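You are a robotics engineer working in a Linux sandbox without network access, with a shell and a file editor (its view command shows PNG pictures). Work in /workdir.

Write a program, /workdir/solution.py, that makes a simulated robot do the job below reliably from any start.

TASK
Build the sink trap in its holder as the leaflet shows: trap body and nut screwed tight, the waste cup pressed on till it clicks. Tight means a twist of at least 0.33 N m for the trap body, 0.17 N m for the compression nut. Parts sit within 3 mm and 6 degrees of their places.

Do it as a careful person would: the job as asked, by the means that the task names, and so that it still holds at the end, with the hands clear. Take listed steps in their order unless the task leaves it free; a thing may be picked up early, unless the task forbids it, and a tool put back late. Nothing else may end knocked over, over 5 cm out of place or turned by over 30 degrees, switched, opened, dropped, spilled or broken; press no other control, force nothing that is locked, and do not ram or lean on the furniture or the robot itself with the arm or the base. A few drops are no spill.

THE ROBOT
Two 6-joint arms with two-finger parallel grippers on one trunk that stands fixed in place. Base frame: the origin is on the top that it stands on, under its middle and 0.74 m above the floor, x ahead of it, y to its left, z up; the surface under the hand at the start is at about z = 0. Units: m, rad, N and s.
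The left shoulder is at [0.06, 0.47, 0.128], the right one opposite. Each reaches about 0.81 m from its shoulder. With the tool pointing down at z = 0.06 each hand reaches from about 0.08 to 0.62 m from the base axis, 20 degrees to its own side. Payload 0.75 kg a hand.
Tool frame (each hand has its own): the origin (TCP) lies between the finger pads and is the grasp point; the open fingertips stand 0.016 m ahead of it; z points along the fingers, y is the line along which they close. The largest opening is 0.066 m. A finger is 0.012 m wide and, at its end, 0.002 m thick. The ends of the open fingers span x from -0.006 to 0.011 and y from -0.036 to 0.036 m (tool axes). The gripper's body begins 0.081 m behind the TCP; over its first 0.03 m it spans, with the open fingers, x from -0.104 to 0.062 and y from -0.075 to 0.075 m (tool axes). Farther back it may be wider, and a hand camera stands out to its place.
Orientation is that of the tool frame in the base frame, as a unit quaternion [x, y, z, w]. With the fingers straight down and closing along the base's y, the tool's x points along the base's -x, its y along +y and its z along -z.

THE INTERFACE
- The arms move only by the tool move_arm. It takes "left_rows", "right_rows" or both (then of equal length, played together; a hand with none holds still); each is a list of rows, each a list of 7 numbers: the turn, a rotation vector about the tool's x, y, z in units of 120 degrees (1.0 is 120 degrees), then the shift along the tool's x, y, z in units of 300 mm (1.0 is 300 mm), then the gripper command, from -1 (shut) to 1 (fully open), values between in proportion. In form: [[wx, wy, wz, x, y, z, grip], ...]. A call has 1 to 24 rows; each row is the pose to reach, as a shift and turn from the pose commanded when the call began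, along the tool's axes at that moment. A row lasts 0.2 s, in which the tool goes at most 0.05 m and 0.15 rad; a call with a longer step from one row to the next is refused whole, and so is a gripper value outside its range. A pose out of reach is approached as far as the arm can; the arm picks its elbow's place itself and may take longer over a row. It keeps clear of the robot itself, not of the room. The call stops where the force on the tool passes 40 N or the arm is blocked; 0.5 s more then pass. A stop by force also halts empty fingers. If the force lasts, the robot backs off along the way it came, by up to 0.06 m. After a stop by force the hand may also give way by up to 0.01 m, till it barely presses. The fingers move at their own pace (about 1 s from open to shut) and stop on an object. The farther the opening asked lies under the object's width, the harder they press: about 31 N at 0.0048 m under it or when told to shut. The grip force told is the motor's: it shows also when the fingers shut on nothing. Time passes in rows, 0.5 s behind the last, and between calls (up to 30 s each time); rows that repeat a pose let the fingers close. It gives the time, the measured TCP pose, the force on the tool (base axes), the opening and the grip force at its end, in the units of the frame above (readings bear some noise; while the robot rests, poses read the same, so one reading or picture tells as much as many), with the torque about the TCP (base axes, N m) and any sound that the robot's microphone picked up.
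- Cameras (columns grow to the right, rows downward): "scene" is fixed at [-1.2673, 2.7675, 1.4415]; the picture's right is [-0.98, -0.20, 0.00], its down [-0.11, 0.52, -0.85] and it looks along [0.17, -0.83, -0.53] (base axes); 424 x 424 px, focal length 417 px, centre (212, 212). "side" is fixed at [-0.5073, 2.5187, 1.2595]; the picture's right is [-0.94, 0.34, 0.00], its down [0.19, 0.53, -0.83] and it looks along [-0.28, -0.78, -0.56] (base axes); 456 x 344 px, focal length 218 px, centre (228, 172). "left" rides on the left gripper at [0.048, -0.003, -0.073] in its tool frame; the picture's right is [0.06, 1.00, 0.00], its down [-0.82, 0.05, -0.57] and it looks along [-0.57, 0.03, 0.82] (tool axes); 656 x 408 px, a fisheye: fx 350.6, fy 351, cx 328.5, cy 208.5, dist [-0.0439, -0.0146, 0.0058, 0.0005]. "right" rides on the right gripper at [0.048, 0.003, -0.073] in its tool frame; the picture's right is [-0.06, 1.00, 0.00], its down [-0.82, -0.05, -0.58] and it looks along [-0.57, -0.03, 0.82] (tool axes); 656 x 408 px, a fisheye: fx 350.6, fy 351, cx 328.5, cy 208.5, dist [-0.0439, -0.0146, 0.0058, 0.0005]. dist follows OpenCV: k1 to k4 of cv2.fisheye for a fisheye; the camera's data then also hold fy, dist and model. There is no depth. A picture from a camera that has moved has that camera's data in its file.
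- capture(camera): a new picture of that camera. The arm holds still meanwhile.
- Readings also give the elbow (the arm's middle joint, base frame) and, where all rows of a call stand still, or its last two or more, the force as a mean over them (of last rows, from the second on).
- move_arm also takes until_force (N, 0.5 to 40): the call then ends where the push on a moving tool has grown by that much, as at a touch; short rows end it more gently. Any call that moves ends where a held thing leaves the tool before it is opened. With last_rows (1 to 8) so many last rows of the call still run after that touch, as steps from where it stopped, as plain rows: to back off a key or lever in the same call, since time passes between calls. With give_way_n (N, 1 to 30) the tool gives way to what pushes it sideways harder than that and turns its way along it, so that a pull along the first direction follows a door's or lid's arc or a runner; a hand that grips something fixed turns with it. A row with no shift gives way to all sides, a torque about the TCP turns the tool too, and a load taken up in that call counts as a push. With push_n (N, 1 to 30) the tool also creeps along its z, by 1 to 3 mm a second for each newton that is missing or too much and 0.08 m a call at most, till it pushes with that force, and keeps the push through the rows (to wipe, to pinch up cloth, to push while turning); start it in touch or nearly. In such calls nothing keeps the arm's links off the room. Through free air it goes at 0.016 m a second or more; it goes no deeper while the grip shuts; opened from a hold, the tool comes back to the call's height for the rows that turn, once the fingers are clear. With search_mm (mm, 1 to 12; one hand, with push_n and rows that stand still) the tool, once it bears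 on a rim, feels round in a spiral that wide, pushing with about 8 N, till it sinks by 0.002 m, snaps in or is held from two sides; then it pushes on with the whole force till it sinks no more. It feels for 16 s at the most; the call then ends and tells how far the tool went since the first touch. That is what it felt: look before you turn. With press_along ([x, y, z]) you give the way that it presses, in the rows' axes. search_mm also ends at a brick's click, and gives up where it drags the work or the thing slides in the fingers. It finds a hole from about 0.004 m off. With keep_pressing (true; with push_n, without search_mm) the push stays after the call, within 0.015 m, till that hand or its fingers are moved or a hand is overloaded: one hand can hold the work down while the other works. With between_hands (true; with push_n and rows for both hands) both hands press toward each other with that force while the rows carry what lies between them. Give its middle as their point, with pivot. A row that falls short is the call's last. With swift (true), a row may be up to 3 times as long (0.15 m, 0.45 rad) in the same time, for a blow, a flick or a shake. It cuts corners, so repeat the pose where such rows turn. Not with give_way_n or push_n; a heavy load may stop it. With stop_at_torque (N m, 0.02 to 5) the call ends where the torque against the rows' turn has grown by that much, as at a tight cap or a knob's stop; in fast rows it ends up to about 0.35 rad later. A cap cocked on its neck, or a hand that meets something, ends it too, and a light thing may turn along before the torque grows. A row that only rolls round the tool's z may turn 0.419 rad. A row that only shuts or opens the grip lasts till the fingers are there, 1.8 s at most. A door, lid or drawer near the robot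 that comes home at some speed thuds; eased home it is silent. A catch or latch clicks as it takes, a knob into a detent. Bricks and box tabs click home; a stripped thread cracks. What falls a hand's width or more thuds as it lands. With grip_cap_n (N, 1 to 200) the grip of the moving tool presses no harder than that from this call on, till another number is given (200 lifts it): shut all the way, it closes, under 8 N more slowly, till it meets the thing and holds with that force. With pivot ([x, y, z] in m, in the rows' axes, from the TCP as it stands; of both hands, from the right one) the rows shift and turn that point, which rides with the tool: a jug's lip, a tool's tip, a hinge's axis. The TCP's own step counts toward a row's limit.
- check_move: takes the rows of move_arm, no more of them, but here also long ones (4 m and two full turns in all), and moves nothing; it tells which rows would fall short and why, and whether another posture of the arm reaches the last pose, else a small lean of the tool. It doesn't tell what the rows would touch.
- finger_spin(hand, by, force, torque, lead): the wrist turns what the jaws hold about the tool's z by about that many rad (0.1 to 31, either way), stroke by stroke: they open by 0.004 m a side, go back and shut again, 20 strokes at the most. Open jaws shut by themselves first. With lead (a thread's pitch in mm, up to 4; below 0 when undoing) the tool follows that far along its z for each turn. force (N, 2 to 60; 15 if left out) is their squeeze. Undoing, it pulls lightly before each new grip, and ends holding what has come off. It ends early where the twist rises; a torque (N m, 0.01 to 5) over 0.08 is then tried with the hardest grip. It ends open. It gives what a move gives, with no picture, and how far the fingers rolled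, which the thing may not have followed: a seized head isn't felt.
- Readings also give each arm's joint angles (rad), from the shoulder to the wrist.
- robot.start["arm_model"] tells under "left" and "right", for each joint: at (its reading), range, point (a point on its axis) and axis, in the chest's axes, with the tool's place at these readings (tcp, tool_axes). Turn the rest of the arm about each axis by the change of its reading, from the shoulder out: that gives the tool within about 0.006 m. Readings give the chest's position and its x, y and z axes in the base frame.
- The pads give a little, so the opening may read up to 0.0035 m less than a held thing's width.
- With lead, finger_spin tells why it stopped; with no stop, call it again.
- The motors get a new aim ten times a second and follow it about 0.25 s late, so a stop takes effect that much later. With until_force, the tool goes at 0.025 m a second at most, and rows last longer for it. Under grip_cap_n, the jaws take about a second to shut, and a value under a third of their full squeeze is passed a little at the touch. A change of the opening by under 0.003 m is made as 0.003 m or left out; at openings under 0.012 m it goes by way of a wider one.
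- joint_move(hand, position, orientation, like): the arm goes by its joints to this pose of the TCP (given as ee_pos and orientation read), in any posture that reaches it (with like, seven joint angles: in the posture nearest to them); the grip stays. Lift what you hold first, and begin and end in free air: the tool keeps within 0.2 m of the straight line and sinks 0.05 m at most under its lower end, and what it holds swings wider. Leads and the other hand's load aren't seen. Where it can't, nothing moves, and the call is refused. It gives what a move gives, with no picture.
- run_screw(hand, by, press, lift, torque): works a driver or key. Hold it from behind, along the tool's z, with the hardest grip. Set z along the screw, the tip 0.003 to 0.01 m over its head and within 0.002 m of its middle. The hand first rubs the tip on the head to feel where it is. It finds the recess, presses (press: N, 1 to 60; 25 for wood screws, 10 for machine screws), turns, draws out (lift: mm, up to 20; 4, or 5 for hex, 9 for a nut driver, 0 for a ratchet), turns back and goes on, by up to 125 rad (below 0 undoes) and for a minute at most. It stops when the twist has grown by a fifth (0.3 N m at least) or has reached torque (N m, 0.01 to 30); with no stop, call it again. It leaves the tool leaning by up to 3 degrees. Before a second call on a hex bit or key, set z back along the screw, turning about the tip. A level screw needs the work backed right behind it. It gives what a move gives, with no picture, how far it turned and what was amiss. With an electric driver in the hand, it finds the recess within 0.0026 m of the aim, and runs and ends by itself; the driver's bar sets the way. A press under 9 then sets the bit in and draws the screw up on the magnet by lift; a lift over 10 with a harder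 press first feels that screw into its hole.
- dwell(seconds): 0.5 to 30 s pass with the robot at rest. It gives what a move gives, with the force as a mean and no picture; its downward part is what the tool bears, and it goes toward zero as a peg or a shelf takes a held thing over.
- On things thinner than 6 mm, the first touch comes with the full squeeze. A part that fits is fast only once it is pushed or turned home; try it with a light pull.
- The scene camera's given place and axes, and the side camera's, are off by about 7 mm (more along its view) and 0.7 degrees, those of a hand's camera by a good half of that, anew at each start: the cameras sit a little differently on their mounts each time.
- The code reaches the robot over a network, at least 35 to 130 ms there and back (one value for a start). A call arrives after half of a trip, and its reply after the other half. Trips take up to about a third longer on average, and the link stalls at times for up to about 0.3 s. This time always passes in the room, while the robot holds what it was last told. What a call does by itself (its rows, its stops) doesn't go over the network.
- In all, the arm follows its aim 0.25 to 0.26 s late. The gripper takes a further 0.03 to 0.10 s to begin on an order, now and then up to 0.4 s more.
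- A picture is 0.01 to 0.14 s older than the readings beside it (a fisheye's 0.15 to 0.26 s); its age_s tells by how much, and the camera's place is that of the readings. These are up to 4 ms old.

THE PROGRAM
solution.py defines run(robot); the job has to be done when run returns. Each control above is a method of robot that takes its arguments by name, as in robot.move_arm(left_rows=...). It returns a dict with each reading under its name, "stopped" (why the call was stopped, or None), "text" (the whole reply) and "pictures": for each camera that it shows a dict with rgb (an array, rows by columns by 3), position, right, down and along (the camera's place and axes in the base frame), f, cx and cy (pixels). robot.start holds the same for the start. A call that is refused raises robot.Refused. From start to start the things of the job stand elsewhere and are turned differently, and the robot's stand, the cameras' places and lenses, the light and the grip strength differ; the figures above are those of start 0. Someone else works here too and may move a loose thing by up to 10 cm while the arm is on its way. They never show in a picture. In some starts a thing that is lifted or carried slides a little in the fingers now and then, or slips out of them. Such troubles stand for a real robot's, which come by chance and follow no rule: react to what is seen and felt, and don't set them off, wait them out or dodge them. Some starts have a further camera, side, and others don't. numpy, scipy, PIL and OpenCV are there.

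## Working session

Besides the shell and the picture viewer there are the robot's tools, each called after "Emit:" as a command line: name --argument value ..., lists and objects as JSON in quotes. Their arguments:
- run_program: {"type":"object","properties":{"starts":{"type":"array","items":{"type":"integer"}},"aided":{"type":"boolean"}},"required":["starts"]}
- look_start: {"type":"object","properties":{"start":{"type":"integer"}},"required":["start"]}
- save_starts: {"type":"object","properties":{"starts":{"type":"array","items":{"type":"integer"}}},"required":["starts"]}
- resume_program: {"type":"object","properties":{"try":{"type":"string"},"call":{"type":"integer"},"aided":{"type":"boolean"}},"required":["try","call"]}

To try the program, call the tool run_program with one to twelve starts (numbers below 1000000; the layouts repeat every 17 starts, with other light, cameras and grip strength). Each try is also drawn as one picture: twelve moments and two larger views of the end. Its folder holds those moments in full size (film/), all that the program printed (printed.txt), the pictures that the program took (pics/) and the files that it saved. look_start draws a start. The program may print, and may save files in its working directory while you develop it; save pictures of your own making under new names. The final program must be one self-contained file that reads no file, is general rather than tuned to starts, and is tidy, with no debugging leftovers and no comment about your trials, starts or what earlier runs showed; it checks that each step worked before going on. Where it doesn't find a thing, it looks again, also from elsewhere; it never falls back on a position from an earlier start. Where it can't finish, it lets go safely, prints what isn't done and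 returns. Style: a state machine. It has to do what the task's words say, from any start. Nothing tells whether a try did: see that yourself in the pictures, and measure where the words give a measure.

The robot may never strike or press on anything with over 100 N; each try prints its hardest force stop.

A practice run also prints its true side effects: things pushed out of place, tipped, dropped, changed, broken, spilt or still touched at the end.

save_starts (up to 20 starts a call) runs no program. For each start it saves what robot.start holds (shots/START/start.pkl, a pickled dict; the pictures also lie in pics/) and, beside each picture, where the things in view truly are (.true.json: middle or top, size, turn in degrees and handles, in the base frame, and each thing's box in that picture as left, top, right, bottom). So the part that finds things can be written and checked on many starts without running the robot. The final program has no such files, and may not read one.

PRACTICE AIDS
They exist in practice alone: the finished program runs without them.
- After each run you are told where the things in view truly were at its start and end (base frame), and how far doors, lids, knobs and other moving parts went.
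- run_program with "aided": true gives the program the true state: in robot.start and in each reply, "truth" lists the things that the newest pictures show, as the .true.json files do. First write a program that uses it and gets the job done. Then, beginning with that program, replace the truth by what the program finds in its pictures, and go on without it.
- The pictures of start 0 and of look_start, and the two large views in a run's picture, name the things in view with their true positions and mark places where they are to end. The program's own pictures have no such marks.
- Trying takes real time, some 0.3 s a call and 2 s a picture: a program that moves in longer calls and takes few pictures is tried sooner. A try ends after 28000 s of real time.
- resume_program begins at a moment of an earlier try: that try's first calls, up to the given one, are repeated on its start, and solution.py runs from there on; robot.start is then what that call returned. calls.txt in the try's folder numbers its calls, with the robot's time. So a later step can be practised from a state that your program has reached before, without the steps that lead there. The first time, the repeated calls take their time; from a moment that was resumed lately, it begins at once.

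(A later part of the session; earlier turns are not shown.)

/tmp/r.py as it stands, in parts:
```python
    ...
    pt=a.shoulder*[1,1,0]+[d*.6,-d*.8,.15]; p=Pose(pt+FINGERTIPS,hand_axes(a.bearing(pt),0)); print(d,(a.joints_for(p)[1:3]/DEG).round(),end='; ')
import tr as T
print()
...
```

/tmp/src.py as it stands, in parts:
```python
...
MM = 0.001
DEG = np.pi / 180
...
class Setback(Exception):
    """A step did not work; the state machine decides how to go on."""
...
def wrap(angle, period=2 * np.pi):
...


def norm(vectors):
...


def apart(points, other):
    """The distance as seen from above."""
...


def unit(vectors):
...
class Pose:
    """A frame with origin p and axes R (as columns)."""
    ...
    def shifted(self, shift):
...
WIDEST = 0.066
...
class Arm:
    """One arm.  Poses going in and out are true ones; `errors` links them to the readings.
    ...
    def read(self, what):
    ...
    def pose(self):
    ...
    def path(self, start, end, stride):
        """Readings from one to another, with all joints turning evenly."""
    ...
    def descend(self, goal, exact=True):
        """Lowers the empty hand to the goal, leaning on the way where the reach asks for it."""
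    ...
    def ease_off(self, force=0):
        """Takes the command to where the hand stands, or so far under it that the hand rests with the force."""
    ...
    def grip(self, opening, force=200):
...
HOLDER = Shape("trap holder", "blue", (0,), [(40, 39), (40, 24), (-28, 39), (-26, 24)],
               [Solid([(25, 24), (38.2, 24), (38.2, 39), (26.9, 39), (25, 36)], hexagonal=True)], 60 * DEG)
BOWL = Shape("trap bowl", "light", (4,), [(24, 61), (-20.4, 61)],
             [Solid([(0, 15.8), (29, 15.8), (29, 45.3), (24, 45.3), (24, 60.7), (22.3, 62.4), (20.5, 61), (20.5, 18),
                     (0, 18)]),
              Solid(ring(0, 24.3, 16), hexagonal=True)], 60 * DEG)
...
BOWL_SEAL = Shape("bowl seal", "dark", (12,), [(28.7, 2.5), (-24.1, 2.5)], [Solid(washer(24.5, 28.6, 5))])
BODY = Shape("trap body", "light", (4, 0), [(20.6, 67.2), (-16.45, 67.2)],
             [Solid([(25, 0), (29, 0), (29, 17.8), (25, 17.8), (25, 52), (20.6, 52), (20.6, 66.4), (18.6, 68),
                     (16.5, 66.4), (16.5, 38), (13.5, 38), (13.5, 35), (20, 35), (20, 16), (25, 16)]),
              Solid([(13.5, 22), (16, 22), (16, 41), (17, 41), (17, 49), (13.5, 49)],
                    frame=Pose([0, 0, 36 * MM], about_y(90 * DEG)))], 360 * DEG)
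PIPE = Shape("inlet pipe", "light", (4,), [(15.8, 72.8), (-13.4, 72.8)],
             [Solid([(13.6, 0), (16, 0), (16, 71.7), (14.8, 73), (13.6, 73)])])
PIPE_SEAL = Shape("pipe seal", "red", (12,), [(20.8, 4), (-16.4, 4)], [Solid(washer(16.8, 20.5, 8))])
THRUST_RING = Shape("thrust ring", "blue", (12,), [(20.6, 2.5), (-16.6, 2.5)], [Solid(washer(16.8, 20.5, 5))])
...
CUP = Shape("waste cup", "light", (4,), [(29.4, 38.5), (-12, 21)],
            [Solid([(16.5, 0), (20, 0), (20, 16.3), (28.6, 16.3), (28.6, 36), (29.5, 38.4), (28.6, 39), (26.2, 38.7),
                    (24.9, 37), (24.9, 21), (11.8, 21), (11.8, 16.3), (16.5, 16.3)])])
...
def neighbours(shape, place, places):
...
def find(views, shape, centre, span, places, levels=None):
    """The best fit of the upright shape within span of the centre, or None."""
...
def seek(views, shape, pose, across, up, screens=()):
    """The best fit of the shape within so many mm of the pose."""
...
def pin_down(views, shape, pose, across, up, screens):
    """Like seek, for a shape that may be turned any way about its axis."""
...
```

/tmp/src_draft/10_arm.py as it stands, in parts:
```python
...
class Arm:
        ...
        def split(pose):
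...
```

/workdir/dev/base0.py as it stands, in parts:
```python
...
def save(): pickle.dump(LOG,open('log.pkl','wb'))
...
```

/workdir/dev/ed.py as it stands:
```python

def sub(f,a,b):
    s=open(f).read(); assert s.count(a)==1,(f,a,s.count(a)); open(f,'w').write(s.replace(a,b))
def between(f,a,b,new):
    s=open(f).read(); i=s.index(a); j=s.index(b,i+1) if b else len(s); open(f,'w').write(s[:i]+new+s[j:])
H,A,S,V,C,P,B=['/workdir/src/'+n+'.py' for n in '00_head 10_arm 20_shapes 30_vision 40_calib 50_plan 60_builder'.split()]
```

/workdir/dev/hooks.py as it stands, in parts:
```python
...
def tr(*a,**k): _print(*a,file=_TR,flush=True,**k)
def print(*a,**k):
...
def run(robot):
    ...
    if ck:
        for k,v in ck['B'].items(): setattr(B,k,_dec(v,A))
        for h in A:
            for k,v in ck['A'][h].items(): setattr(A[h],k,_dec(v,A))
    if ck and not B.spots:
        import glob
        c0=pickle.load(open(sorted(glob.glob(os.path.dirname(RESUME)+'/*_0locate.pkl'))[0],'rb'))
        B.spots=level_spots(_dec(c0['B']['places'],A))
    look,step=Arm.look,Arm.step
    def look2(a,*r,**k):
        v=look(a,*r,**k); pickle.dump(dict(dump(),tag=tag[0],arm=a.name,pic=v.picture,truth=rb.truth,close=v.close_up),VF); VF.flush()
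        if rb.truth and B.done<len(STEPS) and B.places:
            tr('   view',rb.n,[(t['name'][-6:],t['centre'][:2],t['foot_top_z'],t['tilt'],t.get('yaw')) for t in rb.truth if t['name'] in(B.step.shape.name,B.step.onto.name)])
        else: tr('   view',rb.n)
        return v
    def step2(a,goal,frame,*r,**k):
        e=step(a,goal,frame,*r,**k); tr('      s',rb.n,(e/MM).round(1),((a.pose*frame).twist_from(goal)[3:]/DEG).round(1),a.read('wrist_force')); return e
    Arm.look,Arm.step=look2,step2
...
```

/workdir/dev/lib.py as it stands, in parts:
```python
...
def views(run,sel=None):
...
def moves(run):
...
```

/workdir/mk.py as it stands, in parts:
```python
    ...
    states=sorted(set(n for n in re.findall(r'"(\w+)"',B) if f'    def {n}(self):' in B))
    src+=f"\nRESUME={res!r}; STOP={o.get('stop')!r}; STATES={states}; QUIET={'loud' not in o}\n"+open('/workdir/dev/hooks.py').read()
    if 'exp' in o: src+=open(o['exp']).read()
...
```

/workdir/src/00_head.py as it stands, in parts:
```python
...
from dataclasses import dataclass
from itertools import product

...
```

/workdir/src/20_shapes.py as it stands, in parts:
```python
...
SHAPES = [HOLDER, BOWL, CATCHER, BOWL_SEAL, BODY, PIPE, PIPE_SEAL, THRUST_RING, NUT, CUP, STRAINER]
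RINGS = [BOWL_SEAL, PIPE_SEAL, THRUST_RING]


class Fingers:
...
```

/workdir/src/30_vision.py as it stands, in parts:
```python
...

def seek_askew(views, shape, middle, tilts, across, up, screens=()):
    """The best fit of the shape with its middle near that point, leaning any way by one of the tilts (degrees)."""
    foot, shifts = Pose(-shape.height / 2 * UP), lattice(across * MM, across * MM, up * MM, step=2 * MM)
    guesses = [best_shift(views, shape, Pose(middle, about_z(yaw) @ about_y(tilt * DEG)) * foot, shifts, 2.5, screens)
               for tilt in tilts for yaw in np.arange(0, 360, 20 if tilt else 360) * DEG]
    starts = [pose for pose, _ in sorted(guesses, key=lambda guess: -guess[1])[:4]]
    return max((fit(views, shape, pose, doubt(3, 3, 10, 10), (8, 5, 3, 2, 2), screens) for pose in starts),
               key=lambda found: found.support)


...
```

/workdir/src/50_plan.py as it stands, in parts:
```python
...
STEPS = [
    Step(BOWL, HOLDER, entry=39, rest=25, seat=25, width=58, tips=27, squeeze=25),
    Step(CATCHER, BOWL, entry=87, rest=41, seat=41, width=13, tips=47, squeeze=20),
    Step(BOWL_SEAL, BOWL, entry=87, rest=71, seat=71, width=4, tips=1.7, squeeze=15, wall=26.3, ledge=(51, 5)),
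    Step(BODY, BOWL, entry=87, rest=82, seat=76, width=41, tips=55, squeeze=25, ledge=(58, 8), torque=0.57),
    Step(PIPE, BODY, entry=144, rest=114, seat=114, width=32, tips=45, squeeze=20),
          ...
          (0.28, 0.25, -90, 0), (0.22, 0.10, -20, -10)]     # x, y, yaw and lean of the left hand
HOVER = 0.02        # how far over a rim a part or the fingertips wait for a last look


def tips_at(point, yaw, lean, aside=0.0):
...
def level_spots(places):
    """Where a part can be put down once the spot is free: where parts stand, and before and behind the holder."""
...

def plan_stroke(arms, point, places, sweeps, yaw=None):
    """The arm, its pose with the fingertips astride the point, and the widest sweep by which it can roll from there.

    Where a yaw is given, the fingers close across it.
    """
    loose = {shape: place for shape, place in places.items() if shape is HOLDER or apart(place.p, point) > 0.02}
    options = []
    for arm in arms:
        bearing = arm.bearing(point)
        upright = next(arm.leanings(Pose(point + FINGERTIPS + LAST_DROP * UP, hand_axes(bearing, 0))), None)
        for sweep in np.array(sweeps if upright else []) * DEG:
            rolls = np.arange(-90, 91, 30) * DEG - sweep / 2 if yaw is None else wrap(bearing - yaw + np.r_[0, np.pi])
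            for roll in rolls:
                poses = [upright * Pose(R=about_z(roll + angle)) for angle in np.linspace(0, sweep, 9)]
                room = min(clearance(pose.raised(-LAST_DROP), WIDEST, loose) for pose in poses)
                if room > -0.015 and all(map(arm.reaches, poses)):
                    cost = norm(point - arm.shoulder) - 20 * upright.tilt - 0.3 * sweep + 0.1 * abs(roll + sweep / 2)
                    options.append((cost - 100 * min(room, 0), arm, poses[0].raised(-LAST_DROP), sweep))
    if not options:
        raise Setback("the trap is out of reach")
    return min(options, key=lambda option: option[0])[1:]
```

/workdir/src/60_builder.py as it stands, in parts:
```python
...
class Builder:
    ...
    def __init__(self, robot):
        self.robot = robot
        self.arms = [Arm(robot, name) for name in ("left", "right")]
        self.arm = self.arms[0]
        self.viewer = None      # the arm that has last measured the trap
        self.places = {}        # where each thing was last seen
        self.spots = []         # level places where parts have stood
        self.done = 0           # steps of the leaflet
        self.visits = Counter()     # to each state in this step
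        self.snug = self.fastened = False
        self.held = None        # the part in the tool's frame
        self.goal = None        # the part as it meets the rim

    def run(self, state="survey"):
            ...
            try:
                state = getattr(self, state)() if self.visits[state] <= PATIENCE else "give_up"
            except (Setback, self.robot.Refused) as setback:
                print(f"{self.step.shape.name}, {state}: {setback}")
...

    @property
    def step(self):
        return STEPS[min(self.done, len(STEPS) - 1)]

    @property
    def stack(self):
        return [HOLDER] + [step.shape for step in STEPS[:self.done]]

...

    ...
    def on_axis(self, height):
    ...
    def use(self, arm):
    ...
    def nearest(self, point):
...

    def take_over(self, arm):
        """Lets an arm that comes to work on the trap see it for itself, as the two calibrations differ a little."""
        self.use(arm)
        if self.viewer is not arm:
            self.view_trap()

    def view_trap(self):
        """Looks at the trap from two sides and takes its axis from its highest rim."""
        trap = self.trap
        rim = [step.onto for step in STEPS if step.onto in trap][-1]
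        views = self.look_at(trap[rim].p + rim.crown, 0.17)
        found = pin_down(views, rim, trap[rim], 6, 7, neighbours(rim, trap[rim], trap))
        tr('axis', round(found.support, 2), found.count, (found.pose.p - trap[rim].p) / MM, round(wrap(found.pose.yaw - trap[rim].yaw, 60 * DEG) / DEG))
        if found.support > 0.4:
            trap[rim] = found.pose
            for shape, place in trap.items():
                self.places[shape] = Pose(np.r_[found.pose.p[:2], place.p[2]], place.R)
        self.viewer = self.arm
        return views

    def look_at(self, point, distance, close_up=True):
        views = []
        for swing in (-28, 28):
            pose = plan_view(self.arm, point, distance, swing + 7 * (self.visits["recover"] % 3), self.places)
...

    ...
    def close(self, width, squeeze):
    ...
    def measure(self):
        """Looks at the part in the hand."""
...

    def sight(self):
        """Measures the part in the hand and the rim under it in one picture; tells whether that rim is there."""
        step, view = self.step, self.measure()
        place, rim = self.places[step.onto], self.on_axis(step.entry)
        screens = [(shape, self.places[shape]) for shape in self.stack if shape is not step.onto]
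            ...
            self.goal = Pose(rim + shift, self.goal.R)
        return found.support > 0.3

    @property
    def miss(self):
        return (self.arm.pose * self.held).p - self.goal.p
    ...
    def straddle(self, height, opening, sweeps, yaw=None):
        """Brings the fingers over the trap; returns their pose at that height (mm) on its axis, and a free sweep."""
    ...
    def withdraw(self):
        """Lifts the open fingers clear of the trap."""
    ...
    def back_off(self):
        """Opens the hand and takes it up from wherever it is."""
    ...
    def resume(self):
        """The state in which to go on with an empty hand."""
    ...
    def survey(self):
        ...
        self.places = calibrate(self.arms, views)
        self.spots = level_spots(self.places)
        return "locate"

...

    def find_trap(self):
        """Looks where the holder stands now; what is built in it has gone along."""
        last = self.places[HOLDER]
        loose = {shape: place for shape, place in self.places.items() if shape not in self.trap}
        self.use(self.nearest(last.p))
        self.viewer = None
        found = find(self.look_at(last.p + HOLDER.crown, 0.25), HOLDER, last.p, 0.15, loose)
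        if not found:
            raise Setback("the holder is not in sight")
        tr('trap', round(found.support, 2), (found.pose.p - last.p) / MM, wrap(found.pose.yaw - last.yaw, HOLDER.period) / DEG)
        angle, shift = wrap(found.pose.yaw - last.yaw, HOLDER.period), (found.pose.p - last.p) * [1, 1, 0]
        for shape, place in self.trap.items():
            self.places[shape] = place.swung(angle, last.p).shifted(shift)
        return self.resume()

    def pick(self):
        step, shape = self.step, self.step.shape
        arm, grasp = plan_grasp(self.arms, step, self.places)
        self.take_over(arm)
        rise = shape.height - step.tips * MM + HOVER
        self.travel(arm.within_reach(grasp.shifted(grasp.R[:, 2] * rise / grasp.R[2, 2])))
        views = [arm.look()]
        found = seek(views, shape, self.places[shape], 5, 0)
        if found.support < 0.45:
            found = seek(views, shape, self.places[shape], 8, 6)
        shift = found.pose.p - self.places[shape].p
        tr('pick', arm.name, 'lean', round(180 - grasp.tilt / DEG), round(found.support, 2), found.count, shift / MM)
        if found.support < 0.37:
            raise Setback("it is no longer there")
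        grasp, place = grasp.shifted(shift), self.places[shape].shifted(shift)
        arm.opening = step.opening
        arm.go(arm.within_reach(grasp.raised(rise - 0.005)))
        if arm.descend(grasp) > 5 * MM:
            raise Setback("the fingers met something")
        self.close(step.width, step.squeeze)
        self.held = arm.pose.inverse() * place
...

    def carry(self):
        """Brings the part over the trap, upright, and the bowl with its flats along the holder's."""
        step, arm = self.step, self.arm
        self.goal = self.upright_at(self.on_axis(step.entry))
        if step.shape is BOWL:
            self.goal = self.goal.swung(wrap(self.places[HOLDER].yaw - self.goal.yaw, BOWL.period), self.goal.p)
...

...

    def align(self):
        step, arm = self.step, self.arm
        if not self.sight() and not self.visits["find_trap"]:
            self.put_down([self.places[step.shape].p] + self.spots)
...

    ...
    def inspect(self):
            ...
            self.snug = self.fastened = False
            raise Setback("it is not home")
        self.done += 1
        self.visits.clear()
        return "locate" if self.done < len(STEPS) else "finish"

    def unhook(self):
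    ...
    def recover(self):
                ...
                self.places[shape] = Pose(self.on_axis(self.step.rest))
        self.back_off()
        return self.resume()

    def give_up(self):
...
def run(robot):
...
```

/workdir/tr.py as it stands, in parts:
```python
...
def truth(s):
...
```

```bash
cd /workdir/dev; cp /tmp/r.py r1.py; sed -i 's/^import tr as T/sys.path.append(".."); import tr as T/' r1.py; python3 r1.py; cat > r2.py <<'EOF'
from lib import *
for r,a,b in (('054_start161',458,474),('054_start168',398,413)):
    M=moves(r); print(r)
    for i in np.where((M['n']>=a)&(M['n']<=b))[0]: print(M['n'][i],M['rows'][i],(M['p'][i]/MM).round(1),'gap',M['gap'][i],M['F'][i],(M['q'][i][1:3]/DEG).round(1))
EOF
python3 r2.py
```

```text
054_start161 [ 0.3564  0.0001 -0.0008] [(array([0.06 , 0.47 , 0.128]), np.float64(0.556)), (array([ 0.06 , -0.47 ,  0.128]), np.float64(0.556))]
left 141 False [49. 26.]; left 151 False [51. 19.]; left 161 False [51. 18.]; left 230 False [45. 18.]; 
right 141 False [51. 23.]; right 151 False [51. 20.]; right 161 False [50. 20.]; right 230 False [45. 20.]; 
054_start168 [ 0.39    0.0214 -0.0007] [(array([0.06 , 0.47 , 0.128]), np.float64(0.557)), (array([ 0.06 , -0.47 ,  0.128]), np.float64(0.592))]
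left 141 True [47. 30.]; left 151 False [49. 25.]; left 161 False [50. 19.]; left 230 False [45. 19.]; 
right 141 False [53. 20.]; right 151 False [52. 20.]; right 161 False [51. 20.]; right 230 False [46. 20.]; 
054_start151 [ 0.4136  0.0701 -0.0003] [(array([0.06 , 0.47 , 0.128]), np.float64(0.534)), (array([ 0.06 , -0.47 ,  0.128]), np.float64(0.646))]
left 141 True [38. 47.]; left 151 True [38. 44.]; left 161 True [38. 41.]; left 230 False [44. 19.]; 
right 141 False [55. 20.]; right 151 False [54. 20.]; right 161 False [53. 20.]; right 230 False [48. 20.]; 
0.48 [24. 68.]; 0.5 [29. 61.]; 0.51 [31. 56.]; 0.52 [34. 52.]; 0.53 [37. 47.]; 0.54 [40. 40.]; 0.55 [44. 33.]; 0.56 [51. 19.]; 
0 [0.346 0.06 ] 0.5; 1 [ 0.288 -0.024] 0.501; 2 [0.412 0.071] 0.532; 3 [0.193 0.081] 0.411; 4 [0.263 0.003] 0.509; 5 [0.339 0.054] 0.501; 6 [0.259 0.074] 0.443; 7 [0.294 0.005] 0.52; 8 [ 0.354 -0.003] 0.552; 9 [0.32  0.064] 0.482; 10 [0.267 0.024] 0.492; 11 [ 0.194 -0.049] 0.442; 12 [ 0.279 -0.021] 0.5; 13 [0.311 0.077] 0.466; 14 [0.339 0.05 ] 0.504; 15 [0.384 0.018] 0.556; 16 [ 0.277 -0.029] 0.492; 054_start161
458 1 [355.5   0.3 144.4] gap 0.0531 [ 2.3 -5.2  0.7] [53.4 19.3]
459 1 [355.1   0.6 144.3] gap 0.0531 [-1.3  1.6 -2.5] [53.5 19.3]
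460 1 [355.    0.6 145. ] gap 0.0531 [-1.5  2.5 -2.9] [53.4 19.3]
461 1 [355.7   0.  150.2] gap 0.0531 [-1.8  2.4  0.4] [52.9 19.3]
462 2 [356.    0.  150.6] gap 0.0397 [-1.5  0.8 -0.3] [52.8 19.3]
463 1 [355.7  -0.7 149.6] gap 0.0397 [ 1.1 -1.   8.5] [52.9 19.3]
464 24 [358.7   0.8 148. ] gap 0.0391 [ 0.2 -0.6  5.7] [53.1 19.3]
465 1 [358.1   0.3 146.4] gap 0.0531 [-0.3  0.8 -0.1] [53.3 19.3]
466 2 [358.1   0.3 146.3] gap 0.0531 [-0.6 -0.2  1.4] [53.3 19.3]
467 8 [352.6  -3.1 149.5] gap 0.0531 [ 1.  -2.9  3.8] [52.9 19.3]
468 1 [355.1  -0.2 150.9] gap 0.0531 [-4.1  4.1  1.2] [52.8 19.3]
469 1 [355.2  -0.2 150.8] gap 0.0531 [ 0.4 -2.9  3.5] [52.8 19.3]
470 1 [355.2  -0.2 150.7] gap 0.0531 [-0.2 -2.7  4.4] [52.8 19.3]
471 1 [355.1  -0.2 150.6] gap 0.0531 [ 0.3 -3.3  5.8] [52.8 19.3]
472 1 [356.3   0.4 151. ] gap 0.0531 [-3.3  2.2  1.8] [52.8 19.3]
473 2 [354.3  -1.3 153.6] gap 0.0 [ 1.8 -4.6  3. ] [52.5 19.3]
474 1 [352.5  -1.  153.1] gap 0.0 [  5.6 -10.8   8. ] [52.  20.3]
054_start168
398 1 [389.8  22.2 161.3] gap 0.0535 [ 2.7 -4.4  0.7] [46.3 30. ]
399 1 [389.7  22.1 151.3] gap 0.0535 [-0.9  0.5 -3.8] [46.6 31.4]
400 1 [389.1  21.8 158.9] gap 0.0535 [-3.2  4.8 -4. ] [46.3 30.6]
401 1 [389.3  21.1 152.8] gap 0.0535 [ 10.8 -15.4   4.1] [46.2 31.8]
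402 1 [389.   21.4 156.9] gap 0.0535 [-3.1  4.1 -4. ] [46.3 30.9]
403 2 [388.8  21.2 160. ] gap 0.0391 [ 6.6 -9.5  3.9] [46.3 30.3]
404 1 [388.6  21.  158.8] gap 0.0391 [-5.7  7.4  1.5] [46.7 29.8]
405 24 [392.5  23.3 157.3] gap 0.0391 [-8.4 12.2 -1. ] [47.3 29. ]
406 1 [392.9  21.9 155.5] gap 0.0531 [ 6.1 -8.8  4.2] [48.2 27.6]
407 2 [393.1  21.9 155.4] gap 0.0531 [ 6.4 -8.1  3.5] [48.2 27.6]
408 8 [393.   22.3 157.5] gap 0.0531 [ 4.2 -4.9  3.6] [48.  27.5]
409 1 [391.8  23.6 148.6] gap 0.0531 [ 11.4 -14.8   3.5] [48.3 28.7]
410 1 [390.1  21.3 153.2] gap 0.0531 [ 11.9 -17.1   4.1] [48.2 27.9]
411 1 [389.7  21.8 156.1] gap 0.0531 [-2.6  3.7 -3.9] [47.7 28.3]
412 2 [390.8  22.3 167.2] gap 0.0 [ 3.4 -6.   4.2] [47.2 27.3]
413 1 [390.5  22.  169.1] gap 0.0 [-8.8 12.8 -5.2] [47.6 26.1]
```

```bash
cd /workdir/dev; cat > r3.py <<'EOF'
from lib import *
sys.path.append(".."); import tr as T
for s in (8,15,2):
    t=T.truth(s); D={x['name']:x for x in (t.values() if isinstance(t,dict) else t)}
    print(s,[(k,D[k]['centre'],D[k].get('size'),D[k].get('yaw')) for k in D if 'tray' in k or 'holder' in k or 'leaflet' in k])
EOF
python3 r3.py; python3 -c "
from PIL import Image
m=Image.open('/workdir/runs/054_start160/film.png'); print(m.size); w,h=m.size; m.crop((0,int(h*.55),w,h)).save('/tmp/a.png')"
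```

```text
8 [('trap holder', [0.354, -0.003, 0.02], [0.2, 0.12, 0.039], -171.0), ('black parts tray', [0.29, -0.268, 0.008], [0.24, 0.26, 0.015], -96.0), ('grey parts tray', [0.333, 0.256, 0.008], [0.24, 0.26, 0.015], -93.0), ('sink trap leaflet', [0.592, 0.021, 0.133], [0.42, 0.193, 0.265], -89.0)]
15 [('trap holder', [0.384, 0.018, 0.02], [0.2, 0.12, 0.039], 17.0), ('grey parts tray', [0.346, 0.282, 0.008], [0.24, 0.26, 0.015], -87.0), ('black parts tray', [0.355, -0.265, 0.008], [0.24, 0.26, 0.015], -90.0), ('sink trap leaflet', [0.65, -0.034, 0.133], [0.42, 0.193, 0.265], -95.0)]
2 [('trap holder', [0.412, 0.071, 0.02], [0.2, 0.12, 0.039], 140.0), ('black parts tray', [0.366, -0.206, 0.008], [0.24, 0.26, 0.015], -96.0), ('grey parts tray', [0.355, 0.335, 0.008], [0.24, 0.26, 0.015], -90.0), ('sink trap leaflet', [0.649, 0.003, 0.133], [0.42, 0.193, 0.265], -91.0)]
(1280, 1000)
```

View /tmp/a.png

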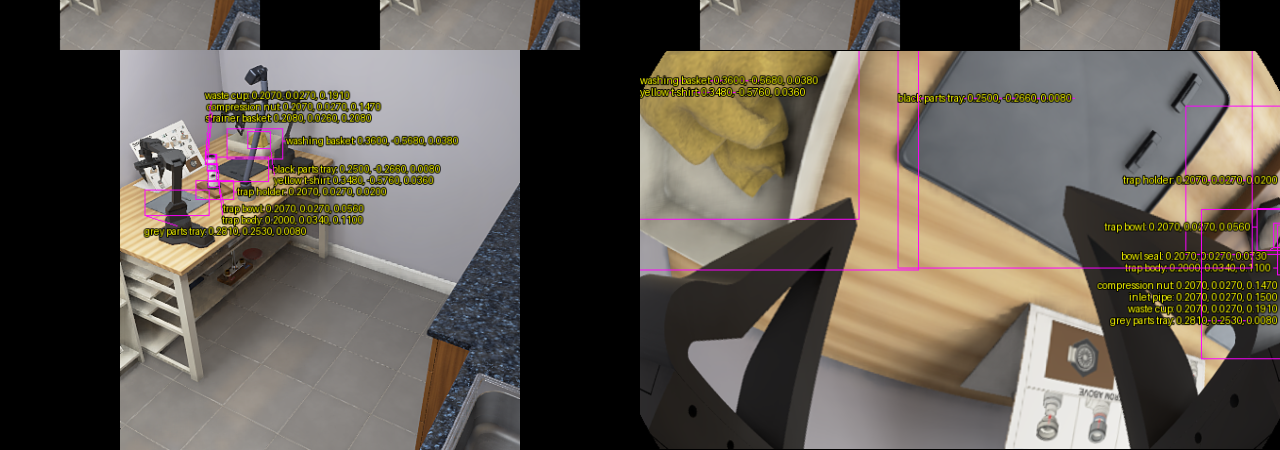

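```bash
cd /workdir/dev; nproc; cat > r4.py <<'EOF'
from lib import *
from multiprocessing import Pool
cv2.setNumThreads(1)
def job(run):
    out=[]; rng=np.random.default_rng(0)
    for v in views(run,lambda d:d['tag'].endswith('align')):
        B=v.B; row=[B.done]
        for k in range(3):
            a=rng.uniform(0,7); sh=(k>0)*rng.uniform(.03,.1)*np.array([np.cos(a),np.sin(a),0])
            P={s:B.places[s].shifted(sh) for s in B.stack}; scr=[(B.step.shape,B.arm.pose*B.held)]
            F=[seek([v],s,P[s],4,0,neighbours(s,P[s],P)+scr) for s in P if s in(HOLDER,BOWL,BODY,PIPE,CUP)]
            row+=[np.average([f.support for f in F],weights=[f.count+.01 for f in F]),max(f.support*min(f.count/100,1) for f in F),sum(f.count for f in F)]
        out.append(row)
    return out
R=[p.split('/')[-1] for r in('043','044','046','054') for p in glob.glob(f'/workdir/runs/{r}_*')]
X=np.array(sum(Pool(4).map(job,R),[])); np.set_printoptions(precision=2,suppress=True,linewidth=200)
for d in range(10):
    x=X[X[:,0]==d]; print(d,len(x),'avg true',np.percentile(x[:,1],[0,10,50]),'false',np.percentile(x[:,[4,7]],[50,90,100]),'| max true',np.percentile(x[:,2],[0,10,50]),'false',np.percentile(x[:,[5,8]],[50,90,100]),np.percentile(x[:,3],[0,50]))
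EOF
time OMP_NUM_THREADS=1 python3 r4.py
```

```text
2
0 34 avg true [0.01 0.62 0.68] false [0.02 0.11 0.26] | max true [0.01 0.24 0.41] false [0.01 0.05 0.11] [25.  59.5]
1 32 avg true [0.66 0.69 0.72] false [0.08 0.15 0.18] | max true [0.61 0.64 0.69] false [0.07 0.1  0.11] [155. 176.]
2 32 avg true [0.61 0.71 0.76] false [0.1  0.13 0.16] | max true [0.56 0.67 0.72] false [0.07 0.1  0.15] [112.  147.5]
3 32 avg true [0.52 0.58 0.7 ] false [0.08 0.12 0.2 ] | max true [0.1  0.2  0.44] false [0.06 0.09 0.12] [ 12. 103.]
4 31 avg true [0.34 0.46 0.54] false [0.07 0.15 0.26] | max true [0.13 0.2  0.51] false [0.07 0.13 0.29] [ 25. 135.]
5 31 avg true [0.46 0.48 0.56] false [0.12 0.2  0.25] | max true [0.36 0.4  0.46] false [0.1  0.21 0.25] [ 95. 172.]
6 45 avg true [0.46 0.53 0.58] false [0.13 0.25 0.43] | max true [0.35 0.37 0.44] false [0.11 0.17 0.24] [104. 140.]
7 28 avg true [0.48 0.52 0.61] false [0.12 0.17 0.27] | max true [0.13 0.22 0.34] false [0.11 0.19 0.25] [34.  82.5]
8 27 avg true [0.56 0.58 0.64] false [0.15 0.2  0.24] | max true [0.12 0.22 0.27] false [0.1  0.15 0.23] [21. 59.]
9 27 avg true [0.33 0.42 0.47] false [0.13 0.24 0.31] | max true [0.31 0.33 0.45] false [0.1  0.28 0.35] [ 71. 114.]
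real	1m22.778s
user	2m33.735s
sys	0m5.871s
```

```bash
cd /workdir/dev; cat > e2.py <<'EOF'
from ed import *
sub(V,'''def seek_askew(''','''def stand_there(views, places, screens):
    """Whether the shapes, taken together, are seen at their places."""
    fits = [seek(views, shape, place, 4, 0, neighbours(shape, place, places) + screens)
            for shape, place in places.items() if shape in RIMS]
    return np.average([found.support for found in fits], weights=[found.count + 0.01 for found in fits]) > 0.3


def seek_askew(''')
sub(S,'''RINGS = [BOWL_SEAL, PIPE_SEAL, THRUST_RING]
''','''RINGS = [BOWL_SEAL, PIPE_SEAL, THRUST_RING]
RIMS = [HOLDER, BOWL, BODY, PIPE, CUP]      # the shapes that take others up, from the lowest
''')
sub(P,'''HOVER = 0.02        # how far over a rim a part or the fingertips wait for a last look
''','''HOVER = 0.02        # how far over a rim a part or the fingertips wait for a last look
FULL_RANGE = 0.54   # the distance from the shoulder up to which an upright hand works steadily on the trap
''')
sub(P,'''def plan_stroke(''','''def plan_drag(arms, start, home):
    """Shifts on the way to the holder's first place, and a little nearer, till it is well within an arm's range."""
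    shoulders = np.array([arm.shoulder for arm in arms]) * [1, 1, 0]
    inward = unit(unit(shoulders[np.argmin(apart(shoulders, home))] - home) - [1, 0, 0])
    way = (home + 0.035 * inward - start) * [1, 1, 0]
    shifts = np.linspace(0 * way, way, int(norm(way) / 0.005) + 2)[1:]
    return list(takewhile(lambda shift: apart(shoulders, start + shift).min() > FULL_RANGE - 0.018, shifts))


def plan_stroke(''')
sub(H,'from itertools import product','from itertools import product, takewhile')
sub(B,'''        self.spots = []         # level places where parts have stood
''','''        self.spots = []         # level places where parts have stood
        self.home = None        # where the holder stood at first
''')
sub(B,'''        self.spots = level_spots(self.places)
''','''        self.spots, self.home = level_spots(self.places), self.places[HOLDER].p
''')
sub(B,'''    @property
    def load(self):''','''    @property
    def rim(self):
        return [shape for shape in RIMS if shape in self.trap][-1]

    @property
    def load(self):''')
between(B,'''    def take_over(self, arm):''','''    def look_at(''','''    def take_over(self, arm):
        """Lets an arm that comes to work on the trap see it for itself, as the two calibrations differ a little."""
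        self.use(arm)
        if self.viewer is not arm:
            self.view_trap()

    def view_trap(self):
        """Looks at the trap from two sides and takes its axis from its highest rim."""
        trap, rim = self.trap, self.rim
        views = self.look_at(trap[rim].p + rim.crown, 0.17)
        found = pin_down(views, rim, trap[rim], 6, 7, neighbours(rim, trap[rim], trap))
        tr('axis', round(found.support, 2), found.count, (found.pose.p - trap[rim].p) / MM, round(wrap(found.pose.yaw - trap[rim].yaw, 60 * DEG) / DEG))
        self.viewer = self.arm if found.support > 0.4 else None
        if self.viewer:
            self.move_trap(found.pose.p - trap[rim].p)
            self.places[rim] = found.pose
        return views

    def move_trap(self, shift):
        for shape, place in self.trap.items():
            self.places[shape] = place.shifted(shift * [1, 1, 0])

''')
EOF
python3 e2.py; grep -h '^axis' ../runs/04[346]*/trace.txt ../runs/054*/trace.txt | awk '{print $2}' | sort -n | head -20 | tr '\n' ' '; grep -h '^axis' ../runs/04[346]*/trace.txt ../runs/054*/trace.txt | wc -l
```

```text
0.07 0.12 0.13 0.38 0.43 0.44 0.45 0.45 0.45 0.46 0.46 0.46 0.46 0.46 0.46 0.47 0.47 0.47 0.48 0.48 518
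```

```bash
cd /workdir/dev; cat > e2.py <<'EOF'
from ed import *
sub(B,'''            self.view_trap()

    def view_trap''','''            self.view_trap()
        if not self.viewer and self.visits["find_trap"] < 3:
            raise Setback("the holder is not where it was")

    def view_trap''')
sub(B,'self.viewer = self.arm if found.support > 0.4 else None','self.viewer = self.arm if found.support > 0.35 else None')
between(B,'''    def find_trap(self):''','''    def pick(self):''','''    def find_trap(self):
        """Looks where the holder stands now, with all that is built in it."""
        trap, last = self.trap, self.places[self.rim].p
        loose = {shape: place for shape, place in self.places.items() if shape not in trap}
        self.use(self.nearest(last))
        self.viewer = None
        views = self.look_at(last + self.rim.crown, 0.25)
        for rim in [shape for shape in reversed(RIMS) if shape in trap]:
            found = find(views, rim, last, 0.15, loose, [trap[rim].p[2] / MM])
            tr('trap', rim.name, found and (round(found.support, 2), (found.pose.p - trap[rim].p) / MM))
            if found and found.support > 0.38:
                self.move_trap(found.pose.p - trap[rim].p)
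                self.places[rim] = found.pose
                return self.resume()
        raise Setback("the holder is not in sight")

    def fetch(self):
        """Takes hold of the bowl and draws the holder nearer by it, as the arms are unsteady at full stretch."""
        bowl = STEPS[0]
        pose, _ = self.straddle(bowl.seat + bowl.tips, WIDEST, (0,))
        arm = self.arm
        if arm.descend(pose) > 4 * MM:
            raise Setback("the fingers met something")
        self.close(bowl.width, bowl.squeeze)
        pose = arm.pose
        for shift in plan_drag(self.arms, self.on_axis(0), self.home):
            arm.step(pose.shifted(shift), Pose(), 0.5 * MM * (arm.push < 4), 0.8)
        tr('fetched', (arm.pose.p - pose.p) / MM, arm.read("wrist_force"))
        self.move_trap(arm.pose.p - pose.p)
        arm.ease_off()
        arm.grip(WIDEST)
        self.withdraw()
        return "inspect"

''')
between(B,'''    def sight(self):''','''        place, rim = ''','''    def sight(self):
        """Measures the part in the hand and the rim under it in one picture."""
        step, view = self.step, self.measure()
''')
sub(B,'''        return found.support > 0.3

    @property
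    def miss''','''        return view

    @property
    def miss''')
sub(B,'''        step, arm = self.step, self.arm
        if not self.sight() and not self.visits["find_trap"]:
''','''        step, arm, view = self.step, self.arm, self.sight()
        if not stand_there([view], self.trap, [(step.shape, arm.pose * self.held)]) and not self.visits["find_trap"]:
''')
sub(B,'''    def align(self):
''','''    def align(self):
        """Makes sure that the trap is still there and the part upright, and sets it straight over the rim."""
''')
sub(B,'''            raise Setback("it is not home")
''','''            raise Setback("it is not home")
        far = apart(seat.p, self.nearest(seat.p).shoulder) > FULL_RANGE
        if far and self.rim is BOWL and self.visits["fetch"] < 2:
            return "fetch"
''')
sub(B,'''        self.back_off()
        return self.resume()
''','''        self.back_off()
        return self.resume() if self.viewer else "find_trap"
''')
EOF
python3 e2.py; cd ..; ls runs/054_start168/ck | sort -n | head -12 | tr '\n' ' '
python3 - <<'EOF'
s=open('/workdir/dev/hooks.py').read()
s=s.replace("    look,step=Arm.look,Arm.step\n","    if ck and B.home is None and B.places: B.home=B.places[HOLDER].p\n    look,step=Arm.look,Arm.step\n")
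open('/workdir/dev/hooks.py','w').write(s)
EOF
```

```text
0_0survey.pkl 46_0locate.pkl 55_0pick.pkl 82_0carry.pkl 84_0align.pkl 87_0insert.pkl 105_0release.pkl 116_0inspect.pkl 120_1locate.pkl 124_1pick.pkl 143_1carry.pkl 145_1align.pkl 
```

```bash
cd /workdir; ./mk.py from=054_start168:116_0inspect stop=4locate
```

```text
resume /workdir/runs/054_start168/ck/116_0inspect.pkl
```

Emit:
resume_program --try "054_start168" --call 116 --aided true

```text
start 168: the program ran to its end; ended at 610 s after 384 calls; force stops 0; side effects: none; picture: runs/056_start168/film.png
truly, at the start (base frame, m): trap holder middle [0.384, 0.018, 0.02], turned 17.0 degrees; trap bowl middle [0.418, 0.346, 0.035], turned -87.0 degrees; sediment catcher middle [0.424, 0.226, 0.034], turned -87.0 degrees; bowl seal middle [0.339, 0.222, 0.015], turned -87.0 degrees; inlet pipe middle [0.435, -0.2, 0.041], turned -90.0 degrees; pipe seal middle [0.35, -0.2, 0.016], turned -90.0 degrees; thrust ring middle [0.27, -0.2, 0.015], turned -90.0 degrees; strainer basket middle [0.357, -0.31, 0.02], turned -90.0 degrees; trap body middle [0.329, 0.348, 0.038], turned -125.0 degrees; compression nut middle [0.181, -0.355, 0.014], turned 67.0 degrees; waste cup middle [0.435, -0.31, 0.024], turned -90.0 degrees; black parts tray middle [0.355, -0.265, 0.008], turned -90.0 degrees; grey parts tray middle [0.346, 0.282, 0.008], turned -87.0 degrees; sink trap leaflet middle [0.65, -0.034, 0.133], turned -95.0 degrees; yellow t-shirt middle [0.448, -0.575, 0.036], its own corners (two of the hem, then the upper outer ends) [[0.413, -0.519, 0.006], [0.427, -0.559, 0.006], [0.398, -0.654, 0.009], [0.541, -0.538, 0.005]], the middle of its top edge [0.494, -0.655, 0.013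], 25% lying open; washing basket middle [0.46, -0.568, 0.038], turned -180.0 degrees
truly, at the end (base frame, m): trap holder middle [0.355, 0.034, 0.02], turned 17.0 degrees; trap bowl middle [0.355, 0.034, 0.056], turned -166.0 degrees; bowl seal middle [0.355, 0.033, 0.073], turned -141.0 degrees; inlet pipe middle [0.435, -0.2, 0.041], turned -90.0 degrees; pipe seal middle [0.35, -0.2, 0.016], turned -90.0 degrees; thrust ring middle [0.27, -0.2, 0.015], turned -90.0 degrees; strainer basket middle [0.357, -0.31, 0.02], turned -90.0 degrees; trap body middle [0.365, 0.036, 0.11], turned 12.0 degrees; compression nut middle [0.181, -0.355, 0.014], turned 67.0 degrees; waste cup middle [0.435, -0.31, 0.024], turned -90.0 degrees; black parts tray middle [0.355, -0.265, 0.008], turned -90.0 degrees; grey parts tray middle [0.346, 0.282, 0.008], turned -87.0 degrees; yellow t-shirt middle [0.448, -0.575, 0.036], its own corners (two of the hem, then the upper outer ends) [[0.413, -0.519, 0.006], [0.427, -0.559, 0.006], [0.398, -0.654, 0.009], [0.541, -0.538, 0.005]], the middle of its top edge [0.494, -0.655, 0.013], 25% lying open; washing basket middle [0.46, -0.568, 0.038], turned -180.0 degrees; sink trap leaflet middle [0.65, -0.034, 0.133], turned -95.0 degrees; label feeder middle [0.306, -0.34, -0.245], turned -90.0 degrees
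truly, parts that move: mailer front wall turns from 90 (shut) to 0 (open) degrees: 0 at the start, 0 to 0 on the way, 0 at the end; mailer right outer wall turns from 90 (shut) to 0 (open) degrees: -0 at the start, -0 to -0 on the way, -0 at the end; mailer left outer wall turns from 90 (shut) to 0 (open) degrees: -0 at the start, -0 to -0 on the way, -0 at the end
END 4locate 500
```

```bash
cd /workdir; ./c.sh 056 '0|3' 'held|h\.|tighten|[0-9]+/|-[0-9]+/' | cut -c1-1500; awk '/0fetch/,/fetched/' runs/056*/trace.txt | tail -9; ls runs/056*/ck | sort -n | head -4
```

```text
##### 056_start168
[0] INS116 axis .66 325 [-.4 .4 -.5] 2 inspect .65 328 [0 -0 -.5] -41 FET120 straddle left 0 0 1 fetched [-27.4 15.6 .9] [12.9 -10.3 .9] INS160 axis .72 329 [-.5 -.8 0] 20 inspect .72 328 [0 -0 -.5] -21
[3] LOC299 locate .49 495 [-.3 -.2 .5 -0 0 -1] -125 PIC304 pick left lean 0 .48 288 [.7 -0 -0] CAR324 ALI326 target .57 72 [.1 -.4 .1] INS333 miss [.7 .9 -.3] 0 REL344 INS353 axis .52 500 [.4 -.2 .6] 0 inspect .52 500 [-0 0 6.6] -158 SCR357 straddle left 0 144 73 stroke [1.7 1.4 -.8] -70 1.5 .08 .0394 stroke [2.1 1.2 -.7] -70 9.0 .07 .0391 stroke [2.4 1 -2.1] -70 5.4 .04 .0396 stroke [2.8 1.4 -3.4] -70 5.5 .06 .0403 stroke [3.3 1.4 -2.5] -70 3.8 .07 .0394 stroke [5.1 1.4 -1.9] -70 1.9 .06 .0392 #422 move_arm: stopped in row 10 (left hand): the torque grew by the amount asked stroke [.1 .1 -.4] 20 7.9 -.08 .04 INS434 axis .53 492 [-.5 .2 -6.9] -3 inspect .53 492 [-0 -0 -.4] 20 TIG438 straddle left 0 45 76 hard 32.7 .0571 [.1 .2 -1.7] turned [-.3 .8 -2 -6.8] .0571 [-.6 .4 13.9] INS496 axis .51 486 [.1 .2 .4] -6 inspect .51 486 [-0 -0 .1] 14
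      s 139 [-0.4  0.1 -1.2] [-0.3 -0.1 -0. ] [ 5.5 -7.1  2.2]
      s 141 [ 4.4 -1.5  0.5] [-0.4 -0.3 -0.1] [ 12.4 -17.3   1.7]
      s 142 [3.4 1.4 0.5] [-0.4 -0.6  0.1] [ 12.1 -14.4   0.2]
      s 143 [5.  1.8 0.5] [-0.2 -0.3  0.2] [ 13.1 -14.5   1.1]
      s 144 [4.7 2.2 0.5] [-0.  -0.3  0.5] [ 9.1 -9.  -0.9]
      s 145 [4.7 2.  0.8] [-0.2 -0.2  0.5] [ 12.3 -10.5   0.7]
      s 146 [3.1 1.9 0.8] [ 0.  -0.1  0.4] [ 13.6 -12.4   2.3]
      s 147 [3.4 0.2 0.9] [ 0.  -0.3  0.2] [ 12.9 -10.3   0.9]
fetched [-27.43  15.62   0.93] [ 12.9 -10.3   0.9]
116_0inspect.pkl
120_0fetch.pkl
160_0inspect.pkl
164_1locate.pkl
```

```bash
cd /workdir; python3 -c "
from PIL import Image
m=Image.open('runs/056_start168/film.png'); w,h=m.size; a=m.crop((0,600,w,h))
o=Image.new('RGB',(1320,830)); o.paste(a,(0,0)); o.paste(Image.open('start0/pics/000_left.png'),(0,410)); o.paste(Image.open('start0/pics/000_right.png'),(660,410)); o.save('/tmp/a.png')"; python3 -c "
import json,glob
f=sorted(glob.glob('/workdir/shots/0/pics/*.true.json'))[0]; d=json.load(open(f)); print(type(d), list(d)[:5] if isinstance(d,dict) else '')
L=d if isinstance(d,list) else sum([v for v in d.values() if isinstance(v,list)],[])
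print({k for t in L for k in t})"
```

```text
<class 'dict'> ['time_s', 'things']
{'tilt', 'name', 'centre', 'yaw', 'size', 'box', 'foot_top_z'}
```

View /tmp/a.png

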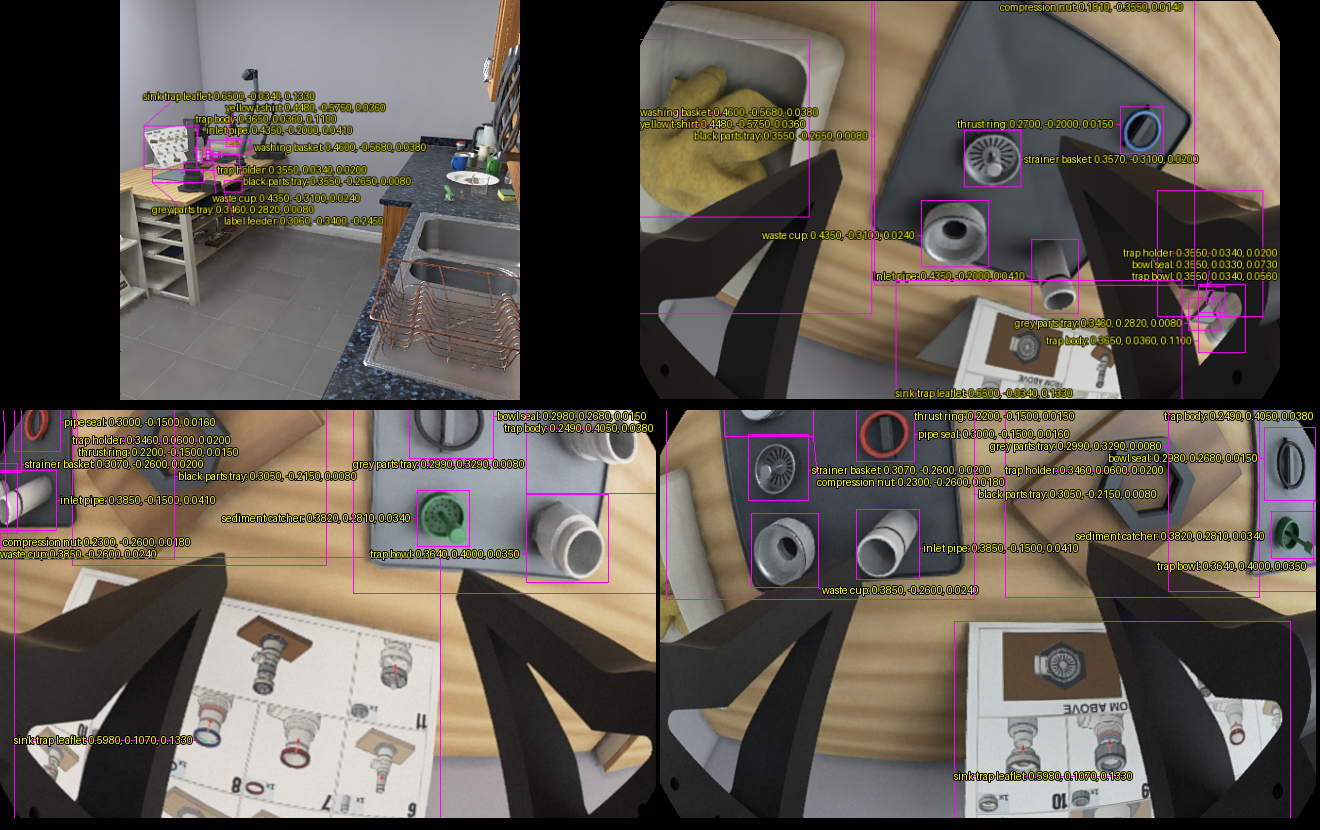

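```bash
cd /workdir; cat > dev/x1.py <<'EOF'
def experiment(B,rb):
    global plan_drag
    keep=plan_drag
    plan_drag=lambda *a: list(np.linspace([0,0,0],[.035,-.02,0],12))+[np.array([.035,-.02,0])]*4
    old=dict(B.places); B.fetch(); plan_drag=keep
    B.places=old; B.viewer=None
    B.run('inspect')
EOF
./mk.py from=054_start168:116_0inspect stop=1locate exp=dev/x1.py
```

```text
resume /workdir/runs/054_start168/ck/116_0inspect.pkl
```

Emit:
resume_program --try "054_start168" --call 116 --aided true

```text
start 168: the program ran to its end; ended at 271 s after 96 calls; force stops 0; side effects: none; picture: runs/057_start168/film.png
truly, at the start (base frame, m): trap holder middle [0.384, 0.018, 0.02], turned 17.0 degrees; trap bowl middle [0.418, 0.346, 0.035], turned -87.0 degrees; sediment catcher middle [0.424, 0.226, 0.034], turned -87.0 degrees; bowl seal middle [0.339, 0.222, 0.015], turned -87.0 degrees; inlet pipe middle [0.435, -0.2, 0.041], turned -90.0 degrees; pipe seal middle [0.35, -0.2, 0.016], turned -90.0 degrees; thrust ring middle [0.27, -0.2, 0.015], turned -90.0 degrees; strainer basket middle [0.357, -0.31, 0.02], turned -90.0 degrees; trap body middle [0.329, 0.348, 0.038], turned -125.0 degrees; compression nut middle [0.181, -0.355, 0.014], turned 67.0 degrees; waste cup middle [0.435, -0.31, 0.024], turned -90.0 degrees; black parts tray middle [0.355, -0.265, 0.008], turned -90.0 degrees; grey parts tray middle [0.346, 0.282, 0.008], turned -87.0 degrees; sink trap leaflet middle [0.65, -0.034, 0.133], turned -95.0 degrees; yellow t-shirt middle [0.448, -0.575, 0.036], its own corners (two of the hem, then the upper outer ends) [[0.413, -0.519, 0.006], [0.427, -0.559, 0.006], [0.398, -0.654, 0.009], [0.541, -0.538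, 0.005]], the middle of its top edge [0.494, -0.655, 0.013], 25% lying open; washing basket middle [0.46, -0.568, 0.038], turned -180.0 degrees
truly, at the end (base frame, m): trap holder middle [0.356, 0.028, 0.02], turned 18.0 degrees; trap bowl middle [0.356, 0.028, 0.056], turned -162.0 degrees; sediment catcher middle [0.424, 0.226, 0.034], turned -87.0 degrees; bowl seal middle [0.339, 0.222, 0.015], turned -87.0 degrees; inlet pipe middle [0.435, -0.2, 0.041], turned -90.0 degrees; thrust ring middle [0.27, -0.2, 0.015], turned -90.0 degrees; strainer basket middle [0.357, -0.31, 0.02], turned -90.0 degrees; trap body middle [0.329, 0.348, 0.038], turned -125.0 degrees; compression nut middle [0.181, -0.355, 0.014], turned 67.0 degrees; waste cup middle [0.435, -0.31, 0.024], turned -90.0 degrees; black parts tray middle [0.355, -0.265, 0.008], turned -90.0 degrees; grey parts tray middle [0.346, 0.282, 0.008], turned -87.0 degrees; yellow t-shirt middle [0.448, -0.575, 0.036], its own corners (two of the hem, then the upper outer ends) [[0.413, -0.519, 0.006], [0.427, -0.559, 0.006], [0.398, -0.654, 0.009], [0.541, -0.538, 0.005]], the middle of its top edge [0.494, -0.655, 0.013], 25% lying open; washing basket middle [0.46, -0.568, 0.038], turned -180.0 degrees; sink trap leaflet middle [0.65, -0.034, 0.133], turned -95.0 degrees; mailer front wall middle [0.265, 0.01, -0.281], turned to 0.0 degrees (shut 90.0, open 0.0)
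truly, parts that move: mailer front wall turns from 90 (shut) to 0 (open) degrees: 0 at the start, 0 to 0 on the way, 0 at the end
END 1locate 212
```

```bash
cd /workdir; ./c.sh 057 '0|3' 'held|h\.|tighten|[0-9]+/|-[0-9]+/' | cut -c1-1500
cat > dev/x1.py <<'EOF'
def experiment(B,rb):
    global plan_drag
    plan_drag=lambda *a: list(np.linspace([0,0,0],[-.08,0,0],17))
    B.fetch()
EOF
./mk.py from=054_start168:116_0inspect stop=1locate exp=dev/x1.py
```

```text
##### 057_start168
[0] FET116 straddle left 0 0 1 fetched [34.9 -21.1 -.8] [1.1 -7.5 10.7] INS153 axis .1 370 [7.2 -6.3 3.5] 29 inspect .12 368 [6.1 -4.4 4.3] -6 FIN157 trap trap bowl (np.float64(.61), array([ 33.61, -18.6 ,  -1.08])) INS161 axis .69 325 [-.2 .1 .3] -19 inspect .69 325 [0 -0 -.7] 104 FET165 straddle left 2 0 1 fetched [-65 32.6 3.9] [13.4 -11.6 4.5] INS208 axis .65 356 [3.9 -4.3 .3] -5 inspect .68 326 [-0 0 -.4] 141
resume /workdir/runs/054_start168/ck/116_0inspect.pkl
```

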